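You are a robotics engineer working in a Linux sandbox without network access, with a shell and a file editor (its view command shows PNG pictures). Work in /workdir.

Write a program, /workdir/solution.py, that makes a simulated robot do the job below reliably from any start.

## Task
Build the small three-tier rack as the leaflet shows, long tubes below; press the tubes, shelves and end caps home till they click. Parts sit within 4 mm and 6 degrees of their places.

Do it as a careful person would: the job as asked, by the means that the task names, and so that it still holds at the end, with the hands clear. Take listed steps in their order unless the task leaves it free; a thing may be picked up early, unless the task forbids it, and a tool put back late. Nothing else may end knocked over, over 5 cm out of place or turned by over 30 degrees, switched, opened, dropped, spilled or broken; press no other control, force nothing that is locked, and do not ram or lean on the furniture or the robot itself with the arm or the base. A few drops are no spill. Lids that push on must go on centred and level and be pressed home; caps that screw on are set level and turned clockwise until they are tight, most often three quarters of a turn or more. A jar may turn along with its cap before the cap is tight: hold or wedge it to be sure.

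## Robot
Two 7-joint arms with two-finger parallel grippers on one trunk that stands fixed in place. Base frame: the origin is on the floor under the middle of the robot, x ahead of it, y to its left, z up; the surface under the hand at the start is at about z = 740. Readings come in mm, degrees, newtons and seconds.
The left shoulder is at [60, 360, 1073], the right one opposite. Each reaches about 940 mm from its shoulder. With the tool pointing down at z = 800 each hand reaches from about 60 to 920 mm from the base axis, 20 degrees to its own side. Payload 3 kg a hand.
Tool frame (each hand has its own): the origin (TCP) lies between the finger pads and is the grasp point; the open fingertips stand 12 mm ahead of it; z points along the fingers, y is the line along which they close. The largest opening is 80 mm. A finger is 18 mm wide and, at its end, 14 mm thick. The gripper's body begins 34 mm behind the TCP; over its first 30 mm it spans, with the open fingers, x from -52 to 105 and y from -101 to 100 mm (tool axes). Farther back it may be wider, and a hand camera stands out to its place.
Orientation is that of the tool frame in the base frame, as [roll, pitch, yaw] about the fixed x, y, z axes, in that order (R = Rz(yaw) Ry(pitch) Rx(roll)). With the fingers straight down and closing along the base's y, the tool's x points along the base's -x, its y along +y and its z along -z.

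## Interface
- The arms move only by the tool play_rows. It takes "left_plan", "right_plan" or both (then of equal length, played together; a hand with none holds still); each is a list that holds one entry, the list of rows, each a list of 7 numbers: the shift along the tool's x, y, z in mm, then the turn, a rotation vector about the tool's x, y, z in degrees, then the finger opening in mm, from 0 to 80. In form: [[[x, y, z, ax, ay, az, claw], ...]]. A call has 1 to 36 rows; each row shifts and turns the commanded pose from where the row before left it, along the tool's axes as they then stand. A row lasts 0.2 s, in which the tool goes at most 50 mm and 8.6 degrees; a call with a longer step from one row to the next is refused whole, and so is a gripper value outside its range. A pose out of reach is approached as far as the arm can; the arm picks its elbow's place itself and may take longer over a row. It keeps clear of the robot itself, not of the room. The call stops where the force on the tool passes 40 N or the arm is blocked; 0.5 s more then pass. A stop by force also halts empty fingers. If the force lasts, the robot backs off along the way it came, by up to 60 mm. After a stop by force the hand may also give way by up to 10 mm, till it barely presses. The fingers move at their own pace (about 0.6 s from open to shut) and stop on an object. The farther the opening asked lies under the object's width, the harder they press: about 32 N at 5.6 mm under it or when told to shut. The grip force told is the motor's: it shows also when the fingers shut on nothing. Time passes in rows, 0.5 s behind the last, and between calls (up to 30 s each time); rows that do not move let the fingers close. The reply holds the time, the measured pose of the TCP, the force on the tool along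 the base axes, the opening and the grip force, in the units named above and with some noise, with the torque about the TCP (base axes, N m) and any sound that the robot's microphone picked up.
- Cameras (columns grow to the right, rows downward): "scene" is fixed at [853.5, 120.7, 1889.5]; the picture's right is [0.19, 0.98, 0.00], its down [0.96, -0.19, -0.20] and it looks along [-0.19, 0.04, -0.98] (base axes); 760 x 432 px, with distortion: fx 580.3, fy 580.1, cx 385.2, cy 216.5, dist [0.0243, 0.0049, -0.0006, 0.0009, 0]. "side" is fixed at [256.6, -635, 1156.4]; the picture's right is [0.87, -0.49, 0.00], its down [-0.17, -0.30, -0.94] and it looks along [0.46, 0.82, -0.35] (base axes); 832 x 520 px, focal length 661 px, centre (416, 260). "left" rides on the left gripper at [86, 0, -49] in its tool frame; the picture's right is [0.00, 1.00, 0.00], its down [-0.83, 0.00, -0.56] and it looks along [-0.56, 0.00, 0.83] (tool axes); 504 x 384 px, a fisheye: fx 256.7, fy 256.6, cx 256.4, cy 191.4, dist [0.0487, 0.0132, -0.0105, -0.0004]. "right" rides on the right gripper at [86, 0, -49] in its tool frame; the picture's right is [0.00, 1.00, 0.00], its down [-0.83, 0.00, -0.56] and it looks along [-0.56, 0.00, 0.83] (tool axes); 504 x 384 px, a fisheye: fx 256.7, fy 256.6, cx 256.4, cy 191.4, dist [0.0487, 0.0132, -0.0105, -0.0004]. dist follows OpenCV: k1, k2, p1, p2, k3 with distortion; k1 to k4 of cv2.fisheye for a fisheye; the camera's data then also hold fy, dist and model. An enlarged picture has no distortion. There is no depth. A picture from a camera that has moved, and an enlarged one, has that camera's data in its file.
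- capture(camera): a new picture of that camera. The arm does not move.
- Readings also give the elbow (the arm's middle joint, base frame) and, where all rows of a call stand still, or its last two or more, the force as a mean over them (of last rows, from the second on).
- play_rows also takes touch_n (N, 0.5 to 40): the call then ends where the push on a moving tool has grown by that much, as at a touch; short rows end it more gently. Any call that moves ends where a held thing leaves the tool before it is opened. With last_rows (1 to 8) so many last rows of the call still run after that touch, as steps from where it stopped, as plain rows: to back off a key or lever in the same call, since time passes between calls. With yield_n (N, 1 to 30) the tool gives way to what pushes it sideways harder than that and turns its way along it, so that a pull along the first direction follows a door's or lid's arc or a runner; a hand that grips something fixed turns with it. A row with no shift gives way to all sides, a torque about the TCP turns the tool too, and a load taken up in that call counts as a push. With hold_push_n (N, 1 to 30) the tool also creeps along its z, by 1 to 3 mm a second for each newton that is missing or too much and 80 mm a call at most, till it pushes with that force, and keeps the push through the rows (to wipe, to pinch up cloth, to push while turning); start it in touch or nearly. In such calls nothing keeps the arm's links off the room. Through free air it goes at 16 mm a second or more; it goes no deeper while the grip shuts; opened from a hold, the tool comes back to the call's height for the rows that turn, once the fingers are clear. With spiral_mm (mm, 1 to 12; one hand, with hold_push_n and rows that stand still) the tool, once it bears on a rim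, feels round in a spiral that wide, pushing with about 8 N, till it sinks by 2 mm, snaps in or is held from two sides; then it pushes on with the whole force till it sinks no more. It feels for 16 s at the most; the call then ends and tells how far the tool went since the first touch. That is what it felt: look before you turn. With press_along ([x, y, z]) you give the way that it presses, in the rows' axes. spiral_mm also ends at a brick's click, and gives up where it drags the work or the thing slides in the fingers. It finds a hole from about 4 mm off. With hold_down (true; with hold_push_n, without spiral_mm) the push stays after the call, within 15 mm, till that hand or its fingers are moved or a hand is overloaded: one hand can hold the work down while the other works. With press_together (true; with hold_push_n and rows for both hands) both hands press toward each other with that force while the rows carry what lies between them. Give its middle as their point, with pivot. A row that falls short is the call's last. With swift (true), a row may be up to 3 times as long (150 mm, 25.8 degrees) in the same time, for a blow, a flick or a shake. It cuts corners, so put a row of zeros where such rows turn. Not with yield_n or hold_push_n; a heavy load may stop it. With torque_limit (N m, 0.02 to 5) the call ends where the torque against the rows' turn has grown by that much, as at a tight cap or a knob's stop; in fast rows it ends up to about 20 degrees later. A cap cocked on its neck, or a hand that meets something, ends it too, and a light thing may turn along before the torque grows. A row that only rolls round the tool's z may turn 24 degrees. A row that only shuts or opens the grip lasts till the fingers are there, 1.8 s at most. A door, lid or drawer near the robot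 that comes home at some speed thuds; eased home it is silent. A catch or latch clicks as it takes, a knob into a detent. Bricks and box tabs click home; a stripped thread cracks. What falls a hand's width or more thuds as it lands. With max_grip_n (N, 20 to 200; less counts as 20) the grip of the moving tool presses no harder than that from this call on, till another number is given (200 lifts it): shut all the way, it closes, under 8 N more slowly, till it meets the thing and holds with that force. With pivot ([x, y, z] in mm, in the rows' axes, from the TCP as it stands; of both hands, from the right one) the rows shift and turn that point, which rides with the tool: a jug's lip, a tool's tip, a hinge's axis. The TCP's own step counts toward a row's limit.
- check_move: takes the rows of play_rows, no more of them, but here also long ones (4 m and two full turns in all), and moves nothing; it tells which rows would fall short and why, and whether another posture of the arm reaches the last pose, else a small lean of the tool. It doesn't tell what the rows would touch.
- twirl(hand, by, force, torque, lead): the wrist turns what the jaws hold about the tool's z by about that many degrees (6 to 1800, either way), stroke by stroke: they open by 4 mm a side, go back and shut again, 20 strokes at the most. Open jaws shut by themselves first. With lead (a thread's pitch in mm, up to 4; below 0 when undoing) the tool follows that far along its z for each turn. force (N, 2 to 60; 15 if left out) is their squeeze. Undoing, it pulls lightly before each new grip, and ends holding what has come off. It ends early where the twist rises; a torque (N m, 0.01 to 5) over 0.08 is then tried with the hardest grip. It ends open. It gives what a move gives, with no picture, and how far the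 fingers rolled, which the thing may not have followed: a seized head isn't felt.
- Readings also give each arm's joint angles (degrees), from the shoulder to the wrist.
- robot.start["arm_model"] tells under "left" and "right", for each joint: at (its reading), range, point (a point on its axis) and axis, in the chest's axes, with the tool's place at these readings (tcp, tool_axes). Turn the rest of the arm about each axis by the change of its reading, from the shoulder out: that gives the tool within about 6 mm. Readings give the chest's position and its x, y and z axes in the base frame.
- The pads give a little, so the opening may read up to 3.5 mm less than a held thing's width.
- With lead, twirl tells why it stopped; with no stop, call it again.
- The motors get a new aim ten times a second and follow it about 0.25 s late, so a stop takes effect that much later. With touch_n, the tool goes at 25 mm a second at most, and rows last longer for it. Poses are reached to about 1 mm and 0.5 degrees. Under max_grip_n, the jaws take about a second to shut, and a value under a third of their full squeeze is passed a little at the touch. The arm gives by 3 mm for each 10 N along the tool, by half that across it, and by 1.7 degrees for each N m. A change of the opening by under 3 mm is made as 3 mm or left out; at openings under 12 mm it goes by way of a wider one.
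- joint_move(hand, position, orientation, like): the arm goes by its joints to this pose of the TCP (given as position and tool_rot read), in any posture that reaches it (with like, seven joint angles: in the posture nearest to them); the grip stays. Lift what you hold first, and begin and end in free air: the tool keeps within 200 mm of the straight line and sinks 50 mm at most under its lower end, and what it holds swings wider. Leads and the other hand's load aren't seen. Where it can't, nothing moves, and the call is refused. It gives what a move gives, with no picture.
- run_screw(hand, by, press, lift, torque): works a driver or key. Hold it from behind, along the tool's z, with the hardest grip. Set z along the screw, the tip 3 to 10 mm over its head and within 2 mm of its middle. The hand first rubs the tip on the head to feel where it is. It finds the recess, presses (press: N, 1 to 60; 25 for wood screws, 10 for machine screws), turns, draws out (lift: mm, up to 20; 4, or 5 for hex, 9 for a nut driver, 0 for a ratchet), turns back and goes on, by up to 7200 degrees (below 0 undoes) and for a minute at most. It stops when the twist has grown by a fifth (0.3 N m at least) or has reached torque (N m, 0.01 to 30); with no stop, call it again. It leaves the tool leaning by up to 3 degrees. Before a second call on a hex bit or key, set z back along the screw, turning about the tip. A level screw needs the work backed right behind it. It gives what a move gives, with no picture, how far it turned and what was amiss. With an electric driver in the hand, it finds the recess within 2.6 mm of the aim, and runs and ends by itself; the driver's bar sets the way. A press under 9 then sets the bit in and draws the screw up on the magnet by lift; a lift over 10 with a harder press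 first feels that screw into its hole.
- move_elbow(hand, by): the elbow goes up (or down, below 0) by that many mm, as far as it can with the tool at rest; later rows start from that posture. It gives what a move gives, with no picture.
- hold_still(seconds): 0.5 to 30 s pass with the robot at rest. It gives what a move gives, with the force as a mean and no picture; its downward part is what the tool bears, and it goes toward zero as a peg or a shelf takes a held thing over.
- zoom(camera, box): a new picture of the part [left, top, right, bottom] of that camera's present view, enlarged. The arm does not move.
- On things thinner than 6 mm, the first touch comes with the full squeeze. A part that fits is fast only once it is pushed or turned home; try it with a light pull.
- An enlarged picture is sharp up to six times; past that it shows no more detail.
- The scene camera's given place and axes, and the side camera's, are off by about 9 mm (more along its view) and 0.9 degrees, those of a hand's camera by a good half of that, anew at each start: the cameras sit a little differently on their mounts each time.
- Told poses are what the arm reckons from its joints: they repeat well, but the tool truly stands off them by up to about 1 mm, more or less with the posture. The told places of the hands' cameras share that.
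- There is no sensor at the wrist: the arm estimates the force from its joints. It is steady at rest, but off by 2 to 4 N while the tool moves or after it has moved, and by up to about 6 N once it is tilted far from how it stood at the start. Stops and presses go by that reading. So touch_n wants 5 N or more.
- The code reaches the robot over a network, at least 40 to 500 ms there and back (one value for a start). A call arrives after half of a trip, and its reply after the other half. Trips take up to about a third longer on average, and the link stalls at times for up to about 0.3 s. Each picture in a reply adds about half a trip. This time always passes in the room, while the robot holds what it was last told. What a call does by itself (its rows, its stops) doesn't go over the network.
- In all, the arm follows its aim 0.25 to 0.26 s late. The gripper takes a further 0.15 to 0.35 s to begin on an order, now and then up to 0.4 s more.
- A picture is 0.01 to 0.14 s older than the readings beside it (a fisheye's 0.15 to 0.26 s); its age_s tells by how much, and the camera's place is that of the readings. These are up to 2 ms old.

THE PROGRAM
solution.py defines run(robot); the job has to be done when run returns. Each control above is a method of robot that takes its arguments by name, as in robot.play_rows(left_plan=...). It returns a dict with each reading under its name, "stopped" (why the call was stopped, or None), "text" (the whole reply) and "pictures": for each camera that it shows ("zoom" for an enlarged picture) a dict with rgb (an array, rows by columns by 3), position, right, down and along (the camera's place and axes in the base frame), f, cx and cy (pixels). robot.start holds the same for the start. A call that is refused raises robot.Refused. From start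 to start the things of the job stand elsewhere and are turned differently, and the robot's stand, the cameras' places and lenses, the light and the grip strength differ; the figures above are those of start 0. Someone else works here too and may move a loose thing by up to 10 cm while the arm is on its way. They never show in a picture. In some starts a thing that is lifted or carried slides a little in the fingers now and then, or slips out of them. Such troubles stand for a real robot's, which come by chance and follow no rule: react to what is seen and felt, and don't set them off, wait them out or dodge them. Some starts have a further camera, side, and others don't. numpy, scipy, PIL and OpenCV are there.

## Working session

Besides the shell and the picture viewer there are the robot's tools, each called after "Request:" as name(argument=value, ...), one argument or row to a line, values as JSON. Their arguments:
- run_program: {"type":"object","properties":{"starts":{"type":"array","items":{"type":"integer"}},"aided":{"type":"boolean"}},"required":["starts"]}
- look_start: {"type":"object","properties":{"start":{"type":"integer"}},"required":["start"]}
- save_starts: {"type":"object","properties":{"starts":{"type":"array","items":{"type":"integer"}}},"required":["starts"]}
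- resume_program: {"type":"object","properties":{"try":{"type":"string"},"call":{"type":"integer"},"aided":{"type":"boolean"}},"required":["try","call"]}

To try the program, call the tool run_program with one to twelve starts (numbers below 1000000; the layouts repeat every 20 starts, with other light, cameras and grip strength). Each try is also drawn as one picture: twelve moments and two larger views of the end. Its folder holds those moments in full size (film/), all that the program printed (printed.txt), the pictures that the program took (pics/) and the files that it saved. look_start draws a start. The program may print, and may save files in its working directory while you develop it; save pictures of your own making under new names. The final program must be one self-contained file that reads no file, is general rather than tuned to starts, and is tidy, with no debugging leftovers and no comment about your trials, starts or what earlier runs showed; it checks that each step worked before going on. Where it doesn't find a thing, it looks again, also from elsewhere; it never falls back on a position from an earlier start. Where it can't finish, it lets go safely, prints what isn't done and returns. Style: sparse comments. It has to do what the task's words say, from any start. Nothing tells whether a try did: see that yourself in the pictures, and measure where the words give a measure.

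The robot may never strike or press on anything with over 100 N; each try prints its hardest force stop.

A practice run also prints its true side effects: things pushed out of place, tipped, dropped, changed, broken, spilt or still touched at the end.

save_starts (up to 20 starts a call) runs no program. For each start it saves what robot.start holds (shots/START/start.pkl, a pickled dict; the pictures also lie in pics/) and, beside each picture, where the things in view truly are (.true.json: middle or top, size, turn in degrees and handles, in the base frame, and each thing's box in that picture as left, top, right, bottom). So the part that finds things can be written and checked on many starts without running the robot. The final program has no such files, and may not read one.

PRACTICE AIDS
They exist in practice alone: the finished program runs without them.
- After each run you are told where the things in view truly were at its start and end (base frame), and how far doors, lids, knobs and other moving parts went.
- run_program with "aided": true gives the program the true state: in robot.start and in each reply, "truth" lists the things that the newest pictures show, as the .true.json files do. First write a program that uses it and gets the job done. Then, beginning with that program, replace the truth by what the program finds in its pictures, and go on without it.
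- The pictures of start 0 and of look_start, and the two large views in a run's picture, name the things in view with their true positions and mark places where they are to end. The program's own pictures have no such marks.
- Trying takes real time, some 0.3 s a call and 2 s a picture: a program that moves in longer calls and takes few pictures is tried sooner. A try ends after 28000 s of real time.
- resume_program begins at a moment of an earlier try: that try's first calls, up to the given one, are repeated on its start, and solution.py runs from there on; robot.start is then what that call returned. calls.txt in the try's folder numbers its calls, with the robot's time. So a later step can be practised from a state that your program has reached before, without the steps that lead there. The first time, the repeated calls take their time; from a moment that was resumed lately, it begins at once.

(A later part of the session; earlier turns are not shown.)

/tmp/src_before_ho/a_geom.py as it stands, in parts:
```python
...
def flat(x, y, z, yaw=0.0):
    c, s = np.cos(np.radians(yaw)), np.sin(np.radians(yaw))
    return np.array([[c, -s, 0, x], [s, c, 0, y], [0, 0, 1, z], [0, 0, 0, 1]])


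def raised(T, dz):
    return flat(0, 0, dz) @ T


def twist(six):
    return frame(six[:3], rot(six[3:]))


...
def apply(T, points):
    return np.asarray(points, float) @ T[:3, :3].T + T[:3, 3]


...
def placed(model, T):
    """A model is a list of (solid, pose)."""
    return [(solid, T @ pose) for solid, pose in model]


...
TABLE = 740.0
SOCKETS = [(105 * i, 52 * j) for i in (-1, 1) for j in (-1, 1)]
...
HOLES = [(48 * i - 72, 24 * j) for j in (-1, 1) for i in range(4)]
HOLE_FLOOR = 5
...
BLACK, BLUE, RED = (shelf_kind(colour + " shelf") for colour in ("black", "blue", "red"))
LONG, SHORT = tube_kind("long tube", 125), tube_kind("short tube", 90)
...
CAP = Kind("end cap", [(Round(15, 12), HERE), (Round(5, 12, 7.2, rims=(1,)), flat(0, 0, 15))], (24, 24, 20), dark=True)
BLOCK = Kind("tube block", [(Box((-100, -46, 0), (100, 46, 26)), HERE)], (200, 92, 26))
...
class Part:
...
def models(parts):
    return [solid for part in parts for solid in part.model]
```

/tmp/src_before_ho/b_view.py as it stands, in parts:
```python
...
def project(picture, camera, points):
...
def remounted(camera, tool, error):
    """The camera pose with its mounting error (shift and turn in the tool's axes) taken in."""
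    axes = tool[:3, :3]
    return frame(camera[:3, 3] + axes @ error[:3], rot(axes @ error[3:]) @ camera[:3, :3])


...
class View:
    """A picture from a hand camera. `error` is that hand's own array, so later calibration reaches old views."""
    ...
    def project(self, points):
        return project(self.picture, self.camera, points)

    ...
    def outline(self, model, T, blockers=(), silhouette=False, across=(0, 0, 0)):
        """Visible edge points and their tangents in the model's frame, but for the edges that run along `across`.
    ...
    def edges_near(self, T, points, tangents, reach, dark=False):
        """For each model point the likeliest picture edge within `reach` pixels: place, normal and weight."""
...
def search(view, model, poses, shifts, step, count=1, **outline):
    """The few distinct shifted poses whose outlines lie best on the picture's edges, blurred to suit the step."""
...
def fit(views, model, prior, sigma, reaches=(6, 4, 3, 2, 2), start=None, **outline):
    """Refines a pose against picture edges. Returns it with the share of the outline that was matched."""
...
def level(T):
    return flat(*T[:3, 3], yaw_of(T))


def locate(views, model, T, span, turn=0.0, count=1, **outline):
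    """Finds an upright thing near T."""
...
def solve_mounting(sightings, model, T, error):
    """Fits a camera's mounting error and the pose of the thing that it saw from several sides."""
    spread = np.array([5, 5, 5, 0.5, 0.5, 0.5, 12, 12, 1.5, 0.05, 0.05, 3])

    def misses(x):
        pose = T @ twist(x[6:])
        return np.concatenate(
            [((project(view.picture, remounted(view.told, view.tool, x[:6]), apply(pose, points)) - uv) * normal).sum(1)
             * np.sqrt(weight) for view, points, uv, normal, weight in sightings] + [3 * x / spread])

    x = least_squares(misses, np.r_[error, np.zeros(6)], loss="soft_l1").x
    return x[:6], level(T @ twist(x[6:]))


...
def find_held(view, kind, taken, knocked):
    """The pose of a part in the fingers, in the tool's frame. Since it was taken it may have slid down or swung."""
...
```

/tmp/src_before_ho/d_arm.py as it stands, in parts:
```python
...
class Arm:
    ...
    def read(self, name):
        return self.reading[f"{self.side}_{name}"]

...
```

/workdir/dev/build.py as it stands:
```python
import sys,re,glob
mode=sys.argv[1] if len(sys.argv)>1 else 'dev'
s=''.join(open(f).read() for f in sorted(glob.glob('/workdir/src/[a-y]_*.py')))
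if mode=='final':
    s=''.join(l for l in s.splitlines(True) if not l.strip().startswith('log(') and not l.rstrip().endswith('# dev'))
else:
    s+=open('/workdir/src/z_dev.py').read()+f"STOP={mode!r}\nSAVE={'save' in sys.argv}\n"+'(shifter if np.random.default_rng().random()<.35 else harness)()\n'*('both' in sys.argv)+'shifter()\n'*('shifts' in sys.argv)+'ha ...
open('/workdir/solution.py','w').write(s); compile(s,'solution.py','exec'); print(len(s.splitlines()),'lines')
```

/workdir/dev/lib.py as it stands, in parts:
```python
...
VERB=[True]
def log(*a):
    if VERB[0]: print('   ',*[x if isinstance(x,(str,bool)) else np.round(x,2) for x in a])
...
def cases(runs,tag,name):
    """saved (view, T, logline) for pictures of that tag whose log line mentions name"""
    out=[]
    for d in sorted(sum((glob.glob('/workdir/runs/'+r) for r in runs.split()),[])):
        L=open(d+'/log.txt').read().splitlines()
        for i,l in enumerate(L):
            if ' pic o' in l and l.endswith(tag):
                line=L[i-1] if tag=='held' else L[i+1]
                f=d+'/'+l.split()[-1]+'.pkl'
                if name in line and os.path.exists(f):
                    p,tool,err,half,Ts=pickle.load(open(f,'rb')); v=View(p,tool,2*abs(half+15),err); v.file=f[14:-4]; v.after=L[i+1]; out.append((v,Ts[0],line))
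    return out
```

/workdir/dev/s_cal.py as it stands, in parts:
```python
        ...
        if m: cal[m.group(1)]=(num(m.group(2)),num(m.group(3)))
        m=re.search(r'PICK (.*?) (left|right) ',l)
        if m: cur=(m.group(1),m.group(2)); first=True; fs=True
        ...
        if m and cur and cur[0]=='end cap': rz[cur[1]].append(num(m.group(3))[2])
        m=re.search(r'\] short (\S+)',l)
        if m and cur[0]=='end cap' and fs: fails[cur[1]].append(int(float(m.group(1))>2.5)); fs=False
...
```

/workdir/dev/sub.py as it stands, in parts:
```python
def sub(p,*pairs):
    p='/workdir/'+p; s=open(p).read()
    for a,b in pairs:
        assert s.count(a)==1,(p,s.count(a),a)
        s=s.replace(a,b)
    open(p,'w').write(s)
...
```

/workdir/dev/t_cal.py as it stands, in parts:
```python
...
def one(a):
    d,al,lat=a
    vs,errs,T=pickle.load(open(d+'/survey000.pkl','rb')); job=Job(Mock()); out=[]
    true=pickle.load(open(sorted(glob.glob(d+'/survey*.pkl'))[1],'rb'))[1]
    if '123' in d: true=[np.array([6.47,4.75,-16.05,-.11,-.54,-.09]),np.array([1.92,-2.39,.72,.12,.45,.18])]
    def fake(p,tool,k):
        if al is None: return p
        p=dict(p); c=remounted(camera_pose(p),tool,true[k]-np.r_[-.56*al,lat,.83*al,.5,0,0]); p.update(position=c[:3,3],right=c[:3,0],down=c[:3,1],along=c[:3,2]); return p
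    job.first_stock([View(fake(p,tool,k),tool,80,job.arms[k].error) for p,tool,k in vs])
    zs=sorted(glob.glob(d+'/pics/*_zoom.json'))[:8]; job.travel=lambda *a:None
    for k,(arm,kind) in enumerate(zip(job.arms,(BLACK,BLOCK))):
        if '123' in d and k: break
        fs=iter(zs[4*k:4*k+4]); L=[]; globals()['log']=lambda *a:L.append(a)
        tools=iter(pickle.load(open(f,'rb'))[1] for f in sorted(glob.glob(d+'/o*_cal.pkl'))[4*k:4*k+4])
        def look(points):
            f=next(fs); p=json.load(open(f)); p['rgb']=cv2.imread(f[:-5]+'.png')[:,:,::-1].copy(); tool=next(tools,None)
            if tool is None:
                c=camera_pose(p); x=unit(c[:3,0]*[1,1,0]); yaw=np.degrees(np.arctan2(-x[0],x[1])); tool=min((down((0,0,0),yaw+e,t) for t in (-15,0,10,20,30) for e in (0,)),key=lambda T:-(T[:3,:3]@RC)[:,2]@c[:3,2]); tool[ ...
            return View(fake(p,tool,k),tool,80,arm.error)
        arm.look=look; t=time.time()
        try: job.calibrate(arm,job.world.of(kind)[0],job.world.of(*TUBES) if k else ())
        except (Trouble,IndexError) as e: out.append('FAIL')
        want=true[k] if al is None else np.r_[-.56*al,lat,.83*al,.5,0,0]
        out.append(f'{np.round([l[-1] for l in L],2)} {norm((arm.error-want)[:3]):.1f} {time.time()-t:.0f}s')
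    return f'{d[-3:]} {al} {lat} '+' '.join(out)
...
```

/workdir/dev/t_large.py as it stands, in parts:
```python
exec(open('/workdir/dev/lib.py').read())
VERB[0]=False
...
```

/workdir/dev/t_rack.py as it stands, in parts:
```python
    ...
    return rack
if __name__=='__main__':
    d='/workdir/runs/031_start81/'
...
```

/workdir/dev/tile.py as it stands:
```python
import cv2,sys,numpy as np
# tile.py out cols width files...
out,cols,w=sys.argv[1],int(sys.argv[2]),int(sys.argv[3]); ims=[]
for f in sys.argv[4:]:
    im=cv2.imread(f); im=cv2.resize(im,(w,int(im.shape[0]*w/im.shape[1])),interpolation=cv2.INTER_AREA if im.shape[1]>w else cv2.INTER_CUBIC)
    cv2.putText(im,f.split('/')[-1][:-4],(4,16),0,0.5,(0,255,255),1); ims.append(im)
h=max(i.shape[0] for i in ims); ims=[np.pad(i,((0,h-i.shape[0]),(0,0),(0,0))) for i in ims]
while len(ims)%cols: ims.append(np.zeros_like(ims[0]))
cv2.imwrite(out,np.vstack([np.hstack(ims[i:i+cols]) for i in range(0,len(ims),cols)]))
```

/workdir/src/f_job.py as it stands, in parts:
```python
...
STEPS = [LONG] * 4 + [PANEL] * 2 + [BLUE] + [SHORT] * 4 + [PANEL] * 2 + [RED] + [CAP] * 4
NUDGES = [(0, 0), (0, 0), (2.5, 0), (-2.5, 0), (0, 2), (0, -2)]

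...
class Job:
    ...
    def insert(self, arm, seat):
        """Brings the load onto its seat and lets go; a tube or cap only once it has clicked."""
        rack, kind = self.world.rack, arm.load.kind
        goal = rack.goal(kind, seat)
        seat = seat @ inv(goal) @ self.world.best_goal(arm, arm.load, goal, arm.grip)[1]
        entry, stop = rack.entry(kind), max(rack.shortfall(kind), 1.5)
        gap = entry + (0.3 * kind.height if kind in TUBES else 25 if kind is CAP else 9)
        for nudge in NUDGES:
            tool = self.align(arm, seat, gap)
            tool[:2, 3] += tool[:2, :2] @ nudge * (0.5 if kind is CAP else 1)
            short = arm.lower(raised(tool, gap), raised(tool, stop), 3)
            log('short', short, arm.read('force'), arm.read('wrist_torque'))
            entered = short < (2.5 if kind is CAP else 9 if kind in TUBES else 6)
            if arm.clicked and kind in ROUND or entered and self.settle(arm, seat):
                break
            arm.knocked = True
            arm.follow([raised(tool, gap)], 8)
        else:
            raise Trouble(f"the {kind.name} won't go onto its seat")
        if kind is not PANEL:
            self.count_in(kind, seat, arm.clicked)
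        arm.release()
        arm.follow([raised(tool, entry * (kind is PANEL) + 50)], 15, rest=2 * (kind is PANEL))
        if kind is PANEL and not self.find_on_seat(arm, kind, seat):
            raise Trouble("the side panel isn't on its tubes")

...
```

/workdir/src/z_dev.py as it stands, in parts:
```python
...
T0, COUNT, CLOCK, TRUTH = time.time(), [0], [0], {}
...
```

```bash
cd /workdir; cat > dev/t_cal2.py <<'E'
exec(open('/workdir/dev/lib.py').read()); import re
VERB[0]=False
def solve2(sightings, model, T, error, zs=.3, vs=.5):
    spread = np.r_[5, 5, 5, 0.5, 0.5, 0.5, 12, 12, zs, 0.05, 0.05, 3, [vs]*3*len(sightings)]
    T=raised(T,740-T[2,3])
    def misses(x):
        pose = T @ twist(x[6:12])
        return np.concatenate(
            [((project(view.picture, remounted(view.told, view.tool, x[:6]), apply(pose, points)+x[12+3*k:15+3*k]) - uv) * normal).sum(1)
             * np.sqrt(weight) for k,(view, points, uv, normal, weight) in enumerate(sightings)] + [W * x / spread])
    x = least_squares(misses, np.r_[error, np.zeros(len(spread)-6)], loss="soft_l1").x
    return x[:6], level(T @ twist(x[6:12]))
def load(f,err=None):
    p,tool,e,half,Ts=pickle.load(open(f,'rb')); return View(p,tool,2*abs(half+15),e if err is None else err),Ts[0]
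VAR={'old':None,'fixz':(.01,.001,3),'nuis3':(.3,.5,3),'nuis1':(.3,.5,1),'nuisb':(.05,.3,3),'nuisc':(.05,.15,3)}
def one(d):
    global W
    L=open(d+'/log.txt').read().splitlines(); cal=sorted(glob.glob(d+'/o*_cal.pkl')); out=[]; errs={}
    if len(cal)!=8: return []
    for k,(side,kind) in enumerate((('left',BLACK),('right',BLOCK))):
        model=kind.model
        S=[]
        for f in cal[4*k:4*k+4]:
            v,T=load(f)
            if k:
                best=max(([Part(a,flat(x,y,HOLE_FLOOR)) for x,y in HOLES[:4]]+[Part(b,flat(x,y,HOLE_FLOOR)) for x,y in HOLES[4:]] for a,b in((LONG,SHORT),(SHORT,LONG))),key=lambda ps:fit([v],kind.model+models(ps),T,[.01]*6,(2,))[1])
                model=kind.model+models(best)
            P,t=v.outline(model,T); S.append((v,P,*v.edges_near(T,P,t,2)))
        m=[l for l in L if 'mount '+side in l][-1]; m=re.search(r'(\[[^|]*?\]) (\[.*?\]) (\S+)',m[m.index('mount'):]); e0=np.array(m.group(1).strip('[]').split(),float); T0=flat(*np.array(m.group(2).strip('[]').split(),float),float(m.group(3)))
        for n,a in VAR.items():
            if a: W=a[2]
            errs[side,n]=solve2(S,model,T0,e0,*a[:2])[0] if a else e0
    cur=None
    for i,l in enumerate(L):
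        m=re.search(r'PICK (.*?) (left|right) ',l)
        if m: cur=m.groups(); att=0
        if ' pic o' in l and l.endswith('held'): hf=d+'/'+l.split()[-1]+'.pkl'
        if ' pic o' in l and l.endswith('rack'): rf=d+'/'+l.split()[-1]+'.pkl'
        m=re.search(r'\] short (\S+)',l)
        if m and cur[0]=='end cap':
            res={}
            for n in VAR:
                v,Th=load(hf,errs[cur[1],n]); _,Tr=load(rf); tk=inv(v.tool)@Th; tk0=tk.copy()
                Hn,q=find_held(v,CAP,tk,False) if n=='old' else (inv(v.tool)@fit([v],placed(CAP.model,tk),v.tool,(5,5,5,.3,.3,.3),(5,4,3,2,2))[0]@tk,0)
                if n=='old': Hn=inv(v.tool)@fit([v],placed(CAP.model,tk),v.tool,(5,5,5,.3,.3,.3),(5,4,3,2,2))[0]@tk
                Hn=v.tool@Hn; Rn=locate([v],RED.model,raised(Tr,975-Tr[2,3]),3,1,2,blockers=placed(CAP.model,Hn))[0]
                k=np.argmin([norm(apply(Tr,[x,y,0])[:2]-Th[:2,3]) for x,y in SOCKETS]); s=[*SOCKETS[k],0]
                off=((Hn[:3,3]-apply(Rn,s))-(Th[:3,3]-apply(Tr,s)))*[1,1,0]@v.tool[:3,:3]
                res[n]=(*(off[:2]+np.array(NUDGES[att%6])*.5),(inv(v.tool)@Hn)[2,3]-15,Rn[2,3]-975)
            out.append((d[14:],cur[1],att,float(m.group(1))>2.5,res)); att+=1
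    return out
if __name__=='__main__':
    from multiprocessing import Pool
    ds=[d for d in sorted(glob.glob('/workdir/runs/0*')) if 28<=int(d[14:17]) and os.path.exists(d+'/log.txt')]
    R=sum(Pool(2).map(one,ds,1),[]); pickle.dump(R,open('/tmp/cal2.pkl','wb'))
    for n in VAR:
        A=np.array([r[4][n] for r in R]); F=np.array([r[3] for r in R])
        print(n,'ok',(~F).sum(),A[~F].mean(0),A[~F].std(0),'fail',F.sum(),A[F].mean(0),A[F].std(0))
    for r in R:
        if r[3] or r[2]: print(*r[:4],*[np.round(r[4][n][:2],1) for n in VAR])
E
time OMP_NUM_THREADS=1 python3 dev/t_cal2.py
```

```text
old ok 118 [ 0.07  0.   -6.03  0.1 ] [0.68 0.17 7.32 0.13] fail 20 [-0.01 -0.08 -8.61  0.2 ] [0.42 0.35 7.69 0.1 ]
fixz ok 118 [ 0.05 -0.01 -5.89  0.11] [1.14 0.18 7.49 0.12] fail 20 [-0.4  -0.07 -8.03  0.18] [0.93 0.36 8.09 0.14]
nuis3 ok 118 [ 0.07 -0.01 -5.96  0.12] [1.17 0.29 7.47 0.12] fail 20 [-0.38 -0.02 -8.09  0.19] [0.92 0.36 8.05 0.16]
nuis1 ok 118 [ 0.02 -0.   -5.92  0.12] [1.06 0.29 7.45 0.12] fail 20 [-0.56 -0.05 -7.97  0.2 ] [0.69 0.36 8.15 0.15]
nuisb ok 118 [ 0.05 -0.01 -5.94  0.12] [1.15 0.28 7.47 0.12] fail 20 [-0.26 -0.02 -8.18  0.19] [1.05 0.36 7.98 0.16]
nuisc ok 118 [ 0.07 -0.01 -5.95  0.12] [1.14 0.28 7.48 0.12] fail 20 [-0.37 -0.02 -8.08  0.19] [1.   0.36 8.   0.15]
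028_start73 right 0 True [-0.1 -0. ] [-0.1 -0. ] [-0.2  0.1] [-0.2  0.1] [-0.2  0.1] [-0.2  0.1]
028_start73 right 1 True [-0.7  0.1] [-0.5  0.2] [-0.8  0.2] [-0.8  0.2] [-1.   0.2] [-1.7  0.3]
028_start73 right 2 False [0.8 0.1] [0.7 0.1] [0.4 0.2] [0.4 0.2] [0.4 0.2] [0.4 0.2]
028_start73 left 0 True [-0.2 -0.3] [-0.2 -0.3] [-0.2 -0.3] [-0.2 -0.3] [-0.2 -0.3] [-0.2 -0.3]
028_start73 left 1 True [ 0.7 -0.3] [ 0.8 -0.3] [ 0.8 -0.2] [ 0.9 -0.2] [ 0.9 -0.2] [ 0.9 -0.2]
028_start73 left 2 True [ 0.9 -0.2] [ 0.9 -0.2] [ 1.1 -0.2] [ 1.  -0.2] [ 1.1 -0.2] [ 1.  -0.2]
028_start73 left 3 True [-0.7 -0.2] [-0.7 -0.2] [-0.9 -0.1] [-0.8 -0.2] [-0.9 -0.1] [-0.8 -0.2]
028_start73 left 4 True [-0.1  0.8] [-0.2  0.8] [-0.1  0.9] [-0.1  0.8] [-0.1  0.8] [-0.1  0.8]
028_start73 left 5 True [ 0.5 -1.3] [ 0.5 -1.3] [ 0.6 -1.2] [ 0.7 -1.3] [ 0.7 -1.2] [ 0.6 -1.2]
028_start73 left 6 False [ 0.6 -0.3] [ 0.6 -0.3] [ 0.7 -0.2] [ 0.6 -0.2] [ 0.7 -0.2] [ 0.6 -0.2]
029_start62 right 0 True [ 0.4 -0.1] [-0.7  0. ] [-0.7  0.2] [-0.6  0.2] [-0.7  0.2] [-0.7  0.2]
029_start62 right 1 True [ 0.2 -0.1] [-1.  0.] [-0.8  0.1] [-0.8  0.1] [-0.8  0.1] [-0.9  0.1]
029_start62 right 2 False [ 1.5 -0.1] [0.3 0.1] [0.4 0.1] [0.5 0.1] [0.4 0.1] [0.4 0.1]
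030_start74 left 0 True [-0.3 -0.1] [-1.2 -0.2] [-1.1 -0.2] [-1.1 -0.2] [-1.1 -0.2] [-1.1 -0.2]
030_start74 left 1 False [-0.3 -0.1] [-0.9 -0.3] [-1.1 -0.1] [-1.1 -0.2] [-1.1 -0.1] [-1.1 -0.2]
032_start92 left 0 True [-0.1  0. ] [-0.5  0. ] [-0.5 -0. ] [-0.5 -0. ] [-0.5  0. ] [-0.5  0. ]
032_start92 left 1 False [0.1 0.1] [-0.3  0. ] [-0.3  0. ] [-0.3  0. ] [-0.3  0. ] [-0.3  0. ]
035_start115 left 0 True [-0.1  0. ] [-1.  -0.1] [-0.9 -0. ] [-0.9 -0. ] [-0.9 -0. ] [-0.9 -0. ]
035_start115 left 1 False [-0.1  0. ] [-1.  -0.1] [-0.9 -0. ] [-1. -0.] [-1.  -0.1] [-0.9 -0.1]
035_start115 left 0 True [-0.6 -0. ] [-1.6 -0. ] [-1.6 -0. ] [-1.5 -0. ] [-1.6 -0. ] [-1.5 -0. ]
035_start115 left 1 False [-0.2 -0. ] [-1.1 -0. ] [-1.1 -0. ] [-1.1 -0. ] [-1.1 -0. ] [-1.1 -0. ]
041_start128 left 0 True [-0.1  0.1] [-1.2  0.1] [-1.1  0.1] [-1.1  0.1] [-1.2  0.1] [-1.2  0.1]
041_start128 left 1 True [0.1 0. ] [-0.9 -0. ] [-0.9 -0. ] [-0.9 -0. ] [-0.9 -0. ] [-0.9 -0. ]
041_start128 left 2 False [ 1.1 -0. ] [ 0.  -0.1] [ 0.1 -0.1] [ 0.1 -0.1] [ 0.  -0.1] [ 0.1 -0.1]
041_start128 left 0 True [0.1 0. ] [-0.8 -0. ] [-0.7 -0. ] [-0.7 -0. ] [-0.8 -0. ] [-0.8  0. ]
041_start128 left 1 True [-0.1  0. ] [-1. -0.] [-1. -0.] [-0.9 -0. ] [-1. -0.] [-1. -0.]
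041_start128 left 2 False [1.3 0. ] [ 0.3 -0. ] [ 0.4 -0. ] [ 0.4 -0. ] [ 0.4 -0. ] [ 0.4 -0. ]
041_start139 right 0 True [-0.2 -0.1] [2.5 0.1] [2.3 0.2] [-1.5 -0.1] [2.7 0.1] [2.7 0.1]
041_start139 right 1 True [0.2 0. ] [-1.2 -0. ] [-1.   0.1] [-1.1  0. ] [1.4 0.2] [-0.2  0.2]
041_start139 right 2 False [1.5 0.1] [0.1 0. ] [4. 0.] [ 0.6 -0. ] [3.9 0. ] [ 3.8 -0. ]
real	1m14.489s
user	2m22.165s
sys	0m3.684s
```

```bash
cd /workdir; for a in "038_start121 red" "035_start111 red" "031_start81 blue"; do set -- $a; echo == $a; awk -v k="PICK $2 shelf" -v e="DONE $2" 'index($0,k){p=1} p{print} index($0,e){p=0}' runs/$1/log.txt | grep -v "pic o" | grep -v "  \.\. " | cut -c1-130 | head -34; done
```

```text
== 038_start121 red
[912|1004] PICK red shelf left [631.95 320.46] 0.1 3.11 0.0  
[918|1010] seen red shelf 0.89 [632.62 321.3  740.1 ] 93.27 [0.66 0.84 0.  ] T[-0.6 -0.3 -0.1] tilt 0/0.0 dyaw -0
[924|1013] gripped 7.8 -0.1
[934|1027] held red shelf 0.74 [ 0.02  0.39 -1.6   0.22  1.38 -0.25]
[934|1027]    true T[-0.5  0.4  0.9] tilt 1/1.4 dyaw -1
[934|1028] rack 0.67 [598.54 -88.16 875.04] -87.72 [0.36 0.83 0.04]
[934|1028] align [-0.21  0.52 24.93  1.38  0.   -0.76]
[937|1032] held red shelf 0.78 [-0.02  0.59 -1.68  0.18  1.29 -0.32]
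[937|1032]    true T[-0.1 -0.1  0.6] tilt 0/0.2 dyaw -0
[937|1033] rack 0.63 [599.71 -88.76 875.04] -89.09 [ 1.17 -0.6   0.04]
[937|1033] align [ 0.78  0.83 23.62 -0.01  0.19  1.58]
[940|1038] held red shelf 0.77 [ 0.09  0.4  -1.75  0.14  1.37 -0.32]
[940|1038]    true T[ 0.2 -0.3  1.1] tilt 0/0.1 dyaw 0
[940|1038] rack 0.63 [602.22 -89.63 875.03] -90.04 [ 2.51 -0.86  0.03]
[940|1038] align [ 0.92  3.13 23.13  0.07  0.04  1.03]
[944|1043] held red shelf 0.75 [-0.18  0.56 -1.35  0.26  1.38 -0.21]
[944|1043]    true T[-0.4 -0.3  0.5] tilt 0/0.1 dyaw 0
[944|1044] rack 0.54 [601.54 -89.67 874.99] -90.3 [-0.69 -0.04 -0.01]
[944|1044] align [-0.04 -1.   22.49  0.08 -0.04  0.18]
[948|1049] short 12.69 [-1.  -1.6 -1.2] [ 0.36 -0.05 -0.14]
[952|1056] held red shelf 0.75 [-0.12  0.44 -1.67  0.23  1.42 -0.21]
[952|1056]    true T[-0.4 -0.1  0.9] tilt 0/0.2 dyaw -1
[952|1057] rack 0.64 [598.27 -88.81 875.06] -88.53 [-3.27  0.86  0.06]
[952|1057] align [-1.17 -3.23 22.86  0.01 -0.17 -1.69]
[955|1062] held red shelf 0.77 [-0.06  0.49 -1.97  0.09  1.41 -0.37]
[955|1062]    true T[ 0.  -0.7  1. ] tilt 0/0.1 dyaw -0
[955|1063] rack 0.63 [601.79 -89.94 875.01] -90.37 [ 3.52 -1.14  0.01]
[955|1063] align [ 1.61  3.83 23.04  0.01  0.1   1.8 ]
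[959|1068] held red shelf 0.76 [-0.1   0.64 -2.11  0.18  1.43 -0.36]
[959|1068]    true T[-0.2 -0.4  0.9] tilt 0/0.1 dyaw -1
[959|1068] rack 0.65 [598.29 -88.75 875.06] -88.49 [-3.5   1.2   0.06]
[959|1068] align [-0.96 -3.52 22.91 -0.07 -0.11 -1.78]
[961|1073] held red shelf 0.77 [ 0.02  0.68 -1.73  0.14  1.4  -0.31]
[961|1073]    true T[-0.4  0.1  0.6] tilt 0/0.3 dyaw -0
== 035_start111 red
[1233|1775] PICK red shelf left [535.01 475.3 ] 3.18 4.3 0.0  
[1240|1781] seen red shelf 0.9 [535.98 475.4  740.07] 94.32 [0.97 0.1  0.  ] T[-1.  -0.4 -0.1] tilt 0/0.0 dyaw -0
[1246|1786] gripped 7.6 0.33
[1256|1803] held red shelf 0.75 [ 0.38 -0.21 -0.11 -0.35  0.12  0.07]
[1256|1803]    true T[ 0.7  0.4 -0.2] tilt 0/0.5 dyaw -0
[1256|1803] rack 0.72 [542.92 164.32 874.99] 89.62 [ 1.92 -0.42 -0.01]
[1256|1803] align [ 0.44  3.27 22.84  0.12 -0.45  0.53]
[1260|1808] held red shelf 0.76 [ 0.66  0.02 -0.08 -0.43  0.04  0.08]
[1260|1808]    true T[ 0.  -0.   0.1] tilt 0/0.1 dyaw 0
[1260|1809] rack 0.74 [541.16 164.87 874.97] 90.54 [-1.76  0.55 -0.03]
[1260|1809] align [-0.8  -1.86 22.11 -0.06 -0.13 -0.9 ]
[1262|1814] held red shelf 0.77 [ 0.66  0.3  -0.09 -0.43  0.09  0.1 ]
[1262|1814]    true T[-0.1 -0.8  0.1] tilt 1/0.5 dyaw -0
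[1262|1815] rack 0.76 [542.78 164.32 874.96] 89.5 [ 1.63 -0.55 -0.04]
[1262|1815] align [ 0.32  1.95 24.13  0.29  0.37  0.61]
[1266|1822] held red shelf 0.76 [ 0.38  0.22  0.16 -0.45  0.11  0.09]
[1266|1822]    true T[ 0.5 -0.6 -0. ] tilt 0/0.2 dyaw 0
[1266|1823] rack 0.74 [542.96 164.87 875.  ] 89.47 [0.18 0.55 0.  ]
[1266|1823] align [-0.26  0.42 22.98 -0.19  0.05  0.16]
[1270|1829] short 12.78 [ 0.1 -0.4  2.7] [ 0.28  0.27 -0.04]
[1275|1840] held red shelf 0.77 [ 0.4   0.3  -0.1  -0.48  0.15  0.02]
[1275|1840]    true T[ 0.3 -0.5 -0.1] tilt 0/0.2 dyaw -0
[1275|1840] rack 0.73 [542.99 165.35 875.03] 89.49 [0.03 0.48 0.03]
[1275|1840] align [-0.87  0.67 22.87 -0.15  0.12 -0.29]
[1280|1847] short 13.27 [1.1 0.3 2.2] [ 0.09  0.14 -0.15]
[1284|1857] held red shelf 0.78 [ 0.63  0.16  0.04 -0.45  0.16  0.1 ]
[1284|1857]    true T[ 0.1 -0.4 -0.1] tilt 0/0.3 dyaw 0
[1284|1857] rack 0.73 [540.95 164.79 874.99] 90.59 [-2.05 -0.55 -0.01]
[1284|1857] align [ 0.45 -2.19 23.89 -0.14  0.26 -0.88]
[1288|1865] held red shelf 0.76 [ 0.61  0.31 -0.17 -0.44  0.13  0.04]
[1288|1865]    true T[ 0.6 -0.  -0.2] tilt 0/0.2 dyaw -1
[1288|1866] rack 0.74 [542.83 164.49 874.99] 89.55 [ 1.88 -0.3  -0.01]
[1288|1866] align [ 0.56  2.23 22.78 -0.07 -0.14  1.03]
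[1291|1873] held red shelf 0.76 [ 0.5   0.04  0.26 -0.47  0.13  0.02]
== 031_start81 blue
[629|678] PICK blue shelf left [836.54 406.67] 3.21 -0.85 0.0  
[640|684] seen blue shelf 0.75 [833.73 407.37 740.05] 89.09 [-2.81  0.7   0.  ] T[ 1.3  0.6 -0.1] tilt 0/0.0 dyaw -0
[646|687] gripped 7.8 -0.35
[653|695] held blue shelf 0.71 [ 0.17  0.15  0.37 -0.05  0.15 -0.19]
[653|695]    true T[-1.8  1.  -0.1] tilt 0/0.1 dyaw -0
[653|695] rack 0.47 [599.07  -0.66 740.02] 88.81 [ 0.05 -1.55  0.02]
[653|695] align [ 1.67  0.88 22.88  0.04  0.05  1.27]
[656|699] held blue shelf 0.72 [ 0.3   0.1   0.2  -0.    0.17 -0.2 ]
[656|699]    true T[-1.9  0.4 -0.5] tilt 0/0.2 dyaw -0
[656|699] rack 0.49 [598.78  -1.69 740.  ] 87.92 [-0.29 -1.03  0.  ]
[656|699] align [ 1.31 -0.28 22.49  0.07  0.2   1.16]
[659|704] held blue shelf 0.72 [ 0.17  0.14  0.52 -0.1   0.25 -0.21]
[659|704]    true T[-1.8  1.  -0.3] tilt 0/0.2 dyaw -0
[659|705] rack 0.47 [598.42  -2.41 740.01] 87.23 [-0.36 -0.72  0.01]
[659|705] align [ 0.57  0.33 23.69  0.16 -0.2   0.87]
[663|709] held blue shelf 0.72 [ 0.12  0.05  0.45 -0.07  0.17 -0.21]
[663|709]    true T[-1.8  0.9  0.2] tilt 0/0.2 dyaw -0
[663|709] rack 0.41 [598.83  -2.47 740.01] 87.2 [ 0.41 -0.06  0.01]
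[663|709] align [-0.26 -0.26 23.23  0.17 -0.07 -0.11]
[667|713] short 11.83 [-1.1  1.1  0.8] [-0.18  0.09 -0.06]
[671|718] held blue shelf 0.7 [ 0.51  0.33  0.4  -0.21  0.19 -0.23]
[671|718]    true T[-2.4  0.3  0.1] tilt 0/0.0 dyaw -0
[671|718] rack 0.47 [598.64  -2.27 740.01] 87.24 [-0.19  0.21  0.01]
[671|718] align [ 0.04  1.   23.07 -0.01 -0.01 -0.12]
[675|722] short 11.47 [-1.9  0.3  2.1] [-0.22 -0.02 -0.04]
[679|727] held blue shelf 0.72 [ 0.02  0.38  0.51 -0.23  0.02 -0.22]
[679|727]    true T[-2.   0.1 -0.7] tilt 1/0.5 dyaw -0
[679|728] rack 0.48 [598.95  -1.6  740.  ] 87.3 [0.32 0.67 0.  ]
[679|728] align [-0.36 -0.24 23.26 -0.48 -0.23 -0.09]
[683|731] short 13.06 [-2.4  0.2  1.8] [-0.41  0.   -0.04]
[687|737] held blue shelf 0.69 [ 0.08 -0.    0.27 -0.15  0.23 -0.19]
[687|737]    true T[-1.8  0.7  0.3] tilt 0/0.3 dyaw -0
[687|737] rack 0.46 [598.74  -1.87 740.  ] 87.26 [-0.21 -0.27  0.  ]
[687|737] align [ 0.2  -0.3  22.31  0.23  0.15 -0.08]
```

```bash
cd /workdir; f(){ awk -v k="PICK $2 shelf" -v e="DONE $2" 'index($0,k){p=1} p{print} index($0,e){p=0}' runs/$1/log.txt | grep "pic o.*rack" | awk -v d=runs/$1/ '{print d $NF ".jpg"}'; }; A=($(f 038_start121 red)); B=($(f 035_start111 red)); python3 dev/tile.py /tmp/a.png 2 760 ${A[4]} ${A[5]} ${B[0]} ${B[1]}; grep -E "\] rack|DONE" runs/038_start121/log.txt | cut -c1-100 | tail -42 | head -36
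```

```text
[471|571] rack 0.75 [599.18 -87.31 740.1 ] 90.13 [0.78 1.64 0.1 ]
[622|727] rack 0.79 [601.05 -86.84 740.14] 90.76 [1.86 0.48 0.14]
[635|736] DONE side panel 13
[658|753] rack 0.75 [600.08 -87.53 740.03] 90.18 [-0.97 -0.7   0.03]
[671|762] DONE side panel 12
[700|790] rack 0.78 [601.2  -86.76 740.01] 90.94 [1.11 0.77 0.01]
[703|795] rack 0.79 [601.26 -86.85 739.99] 90.99 [ 0.06 -0.09 -0.01]
[706|801] rack 0.79 [601.28 -86.9  740.  ] 90.96 [ 0.02 -0.05  0.  ]
[710|809] DONE blue shelf 11
[752|843] rack 0.94 [599.29 -87.8  875.07] -89.69 [-1.99 -0.9   0.07]
[759|853] DONE short tube 10
[780|873] rack 0.85 [598.49 -88.6  875.08] -89.64 [-0.79 -0.79  0.08]
[787|883] DONE short tube 9
[807|901] rack 0.87 [598.11 -88.75 874.99] -89.23 [-0.39 -0.15 -0.01]
[814|909] DONE short tube 8
[835|929] rack 0.82 [597.51 -89.32 875.28] -89.32 [-0.6  -0.57  0.28]
[842|938] DONE short tube 7
[863|959] rack 0.83 [597.21 -89.13 875.38] -89.32 [-0.3   0.19  0.38]
[876|971] DONE side panel 6
[899|992] rack 0.76 [598.18 -89.   875.21] -88.53 [0.97 0.14 0.21]
[912|1004] DONE side panel 5
[934|1028] rack 0.67 [598.54 -88.16 875.04] -87.72 [0.36 0.83 0.04]
[937|1033] rack 0.63 [599.71 -88.76 875.04] -89.09 [ 1.17 -0.6   0.04]
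[940|1038] rack 0.63 [602.22 -89.63 875.03] -90.04 [ 2.51 -0.86  0.03]
[944|1044] rack 0.54 [601.54 -89.67 874.99] -90.3 [-0.69 -0.04 -0.01]
[952|1057] rack 0.64 [598.27 -88.81 875.06] -88.53 [-3.27  0.86  0.06]
[955|1063] rack 0.63 [601.79 -89.94 875.01] -90.37 [ 3.52 -1.14  0.01]
[959|1068] rack 0.65 [598.29 -88.75 875.06] -88.49 [-3.5   1.2   0.06]
[961|1074] rack 0.64 [601.87 -89.82 875.  ] -90.4 [ 3.58 -1.07  0.  ]
[969|1086] rack 0.65 [598.5  -88.54 875.06] -88.46 [-3.37  1.28  0.06]
[973|1092] rack 0.64 [601.74 -89.86 875.  ] -90.44 [ 3.23 -1.32  0.  ]
[976|1098] rack 0.62 [598.13 -88.92 875.04] -88.44 [-3.61  0.94  0.04]
[979|1104] rack 0.56 [599.58 -88.8  875.02] -88.89 [1.45 0.12 0.02]
[984|1113] DONE red shelf 4
[1020|1152] rack 0.8 [598.1  -89.31 975.03] 90.76 [-1.47 -0.51  0.03]
[1026|1161] DONE end cap 3
```

View /tmp/a.png

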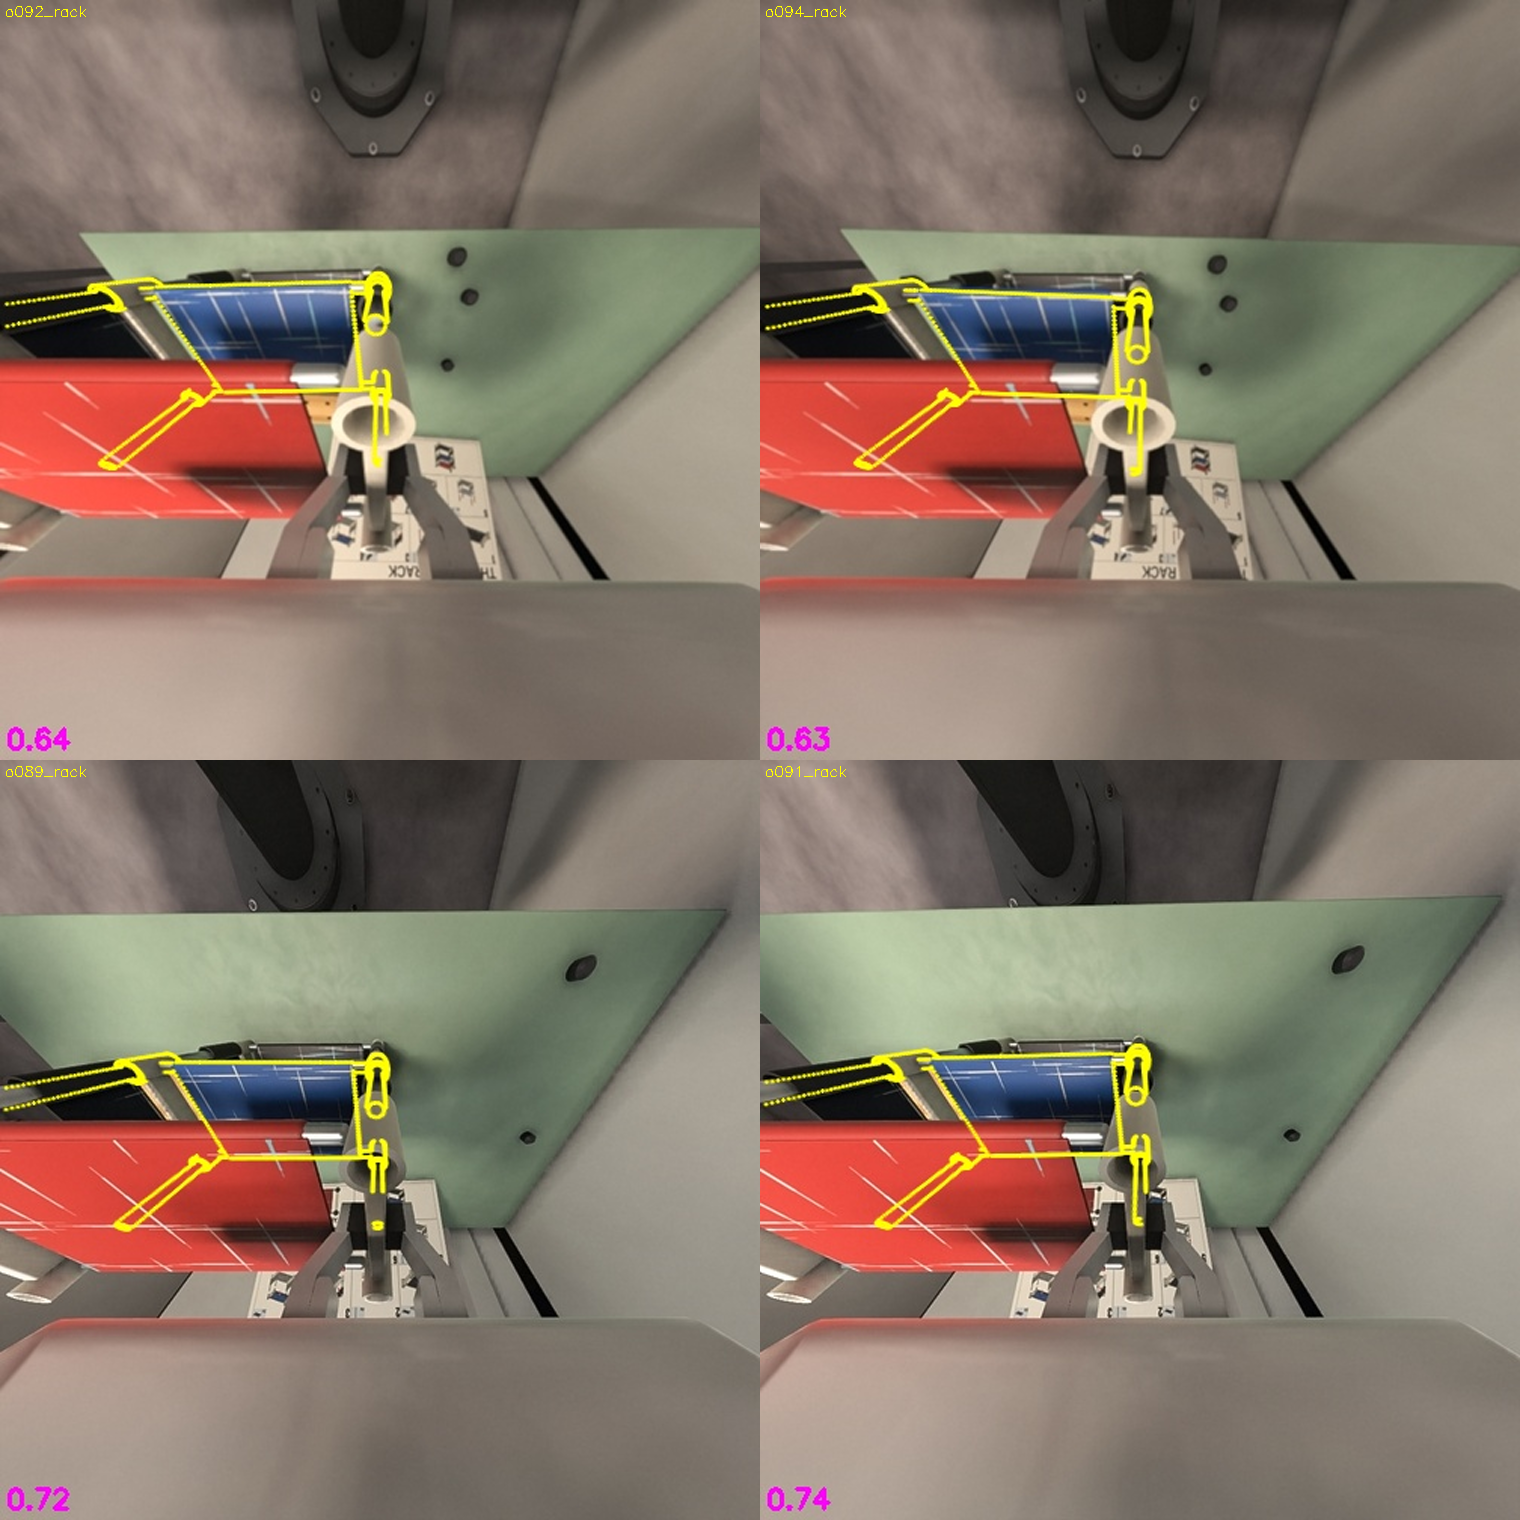

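```bash
cd /workdir; cat > dev/s_yaw.py <<'E'
import glob,re,sys,collections,numpy as np
w=lambda a:(a+90)%180-90
rows=[]
for f in sorted(glob.glob('runs/0*/log.txt')):
    if int(f[5:8])<29: continue
    T=open(f).read()
    if 'SHIFT' in T: continue
    seq=[];cur=None
    for l in T.splitlines():
        m=re.search(r'PICK (.*?) (left|right) ',l)
        if m: cur=m.groups()
        m=re.search(r'\] rack (\d\.\d+) \[(.*?)\] (\S+)',l)
        if m and cur: seq.append((cur[0],cur[1],float(m.group(1)),np.array(m.group(2).split(),float),float(m.group(3))))
    for shelf,before,after in(('blue shelf','long tube','short tube'),('red shelf','short tube','end cap')):
        S=[s for s in seq if s[0]==shelf];B=[s for s in seq if s[0]==before];A=[s for s in seq if s[0]==after]
        if not(S and B and A): continue
        ref=A[0][4]; a=np.median([w(s[4]-ref) for s in A]); b=np.median([w(s[4]-ref) for s in B]); k=seq.index(S[0]) if False else [i for i,s in enumerate(seq) if s is S[0]][0]
        rows.append((f[5:-8],shelf,S[0][1],w(S[0][4]-ref)-a,w(S[-1][4]-ref)-a,b-a,w(seq[k-1][4]-ref)-a,len(S),np.std([w(s[4]-ref) for s in B]),np.std([w(s[4]-ref) for s in A])))
for sh in('blue shelf','red shelf'):
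    A=np.array([r[3:] for r in rows if r[1]==sh]); print(sh,len(A),'first,last,before-median,last-panel',np.median(A,0).round(2),np.percentile(abs(A),68,axis=0).round(2),np.percentile(abs(A),95,axis=0).round(2))
for r in rows:
    if max(abs(np.array(r[3:6])))>.7: print(*r[:3],np.round(r[3:],2))
E
python3 dev/s_yaw.py
```

```text
blue shelf 40 first,last,before-median,last-panel [ 0.07  0.13 -0.04  0.03  2.    0.27  0.2 ] [0.28 0.28 0.67 0.32 2.   0.36 0.28] [1.08 0.82 1.32 0.83 3.   0.55 0.44]
red shelf 32 first,last,before-median,last-panel [ 0.01  0.01 -0.04  0.01  2.    0.2   0.28] [0.3  0.3  0.52 0.41 2.   0.27 0.34] [0.55 0.48 1.15 0.75 5.7  0.38 0.47]
029_start65 blue shelf left [ 0.86  0.83 -0.75  0.14  2.    1.32  0.12]
029_start66 blue shelf left [-0.24 -0.03 -1.09 -0.3   2.    0.3   0.14]
029_start67 blue shelf left [ 0.81  0.81 -0.32  0.11  1.    0.1   0.36]
029_start70 blue shelf left [1.05 1.05 0.73 1.34 3.   0.06 0.19]
029_start74 blue shelf left [-0.01 -0.01  1.32 -0.04  1.    0.44  0.28]
029_start74 red shelf left [-0.49 -0.49 -1.01 -0.38  1.    0.28  0.39]
031_start81 blue shelf left [-1.68  0.71 -0.79 -0.58 11.    0.33  0.14]
031_start85 red shelf left [-0.38 -0.38 -0.71 -0.79  1.    0.11  0.16]
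031_start86 blue shelf left [ 0.02  0.07 -1.04 -0.73  2.    0.38  0.29]
032_start92 blue shelf left [0.2  0.15 0.7  0.06 3.   0.2  0.08]
033_start103 blue shelf left [1.75 0.51 1.89 2.1  3.   0.41 0.4 ]
035_start108 blue shelf left [0.75 0.75 0.29 0.42 1.   0.35 0.27]
035_start109 blue shelf left [0.16 0.23 1.34 0.   2.   0.17 0.56]
035_start111 red shelf left [-0.64 -0.7  -0.24 -0.04  9.    0.16  0.23]
035_start115 blue shelf left [-0.17 -0.17  0.7  -0.06  1.    0.55  0.44]
035_start115 red shelf left [-0.16 -0.12 28.21  0.07  2.    0.44  9.78]
038_start120 blue shelf left [0.77 0.67 1.28 0.46 2.   0.41 0.38]
038_start121 red shelf left [ 1.34  0.17 -0.42  0.53 12.    0.2   0.35]
038_start122 blue shelf left [-0.07 -0.09 -1.12 -0.57  2.    0.1   0.37]
038_start124 blue shelf left [0.11 0.22 0.8  0.09 2.   0.31 0.13]
038_start125 red shelf left [-0.29 -0.29 -1.32 -0.78  1.    0.32  0.11]
038_start126 red shelf left [0.29 0.26 0.89 0.39 2.   0.21 0.29]
```

```bash
cd /workdir; cat > /tmp/e.py <<'E'
exec(open('dev/sub.py').read())
sub('src/b_view.py',('''the pose of the thing that it saw from several sides."""
    spread = np.array([5, 5, 5, 0.5, 0.5, 0.5, 12, 12, 1.5, 0.05, 0.05, 3])''','''the pose of a thing on the table that it saw from several sides."""
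    spread = np.array([5, 5, 5, 0.5, 0.5, 0.5, 12, 12, 0.01, 0.05, 0.05, 3])
    T = raised(T, TABLE - T[2, 3])'''))
sub('src/f_job.py',('NUDGES = [(0, 0), (0, 0), (2.5, 0), (-2.5, 0), (0, 2), (0, -2)]','NUDGES = [(0, 0), (0, 0), (1, 0), (-1, 0), (0, 1), (0, -1), (2, 0), (-2, 0)]'),
('nudge * (0.5 if kind is CAP else 1)','nudge * (1.1 if kind is CAP else 2)'))
E
python3 /tmp/e.py; python3 dev/build.py dev save
```

```text
2088 lines
```

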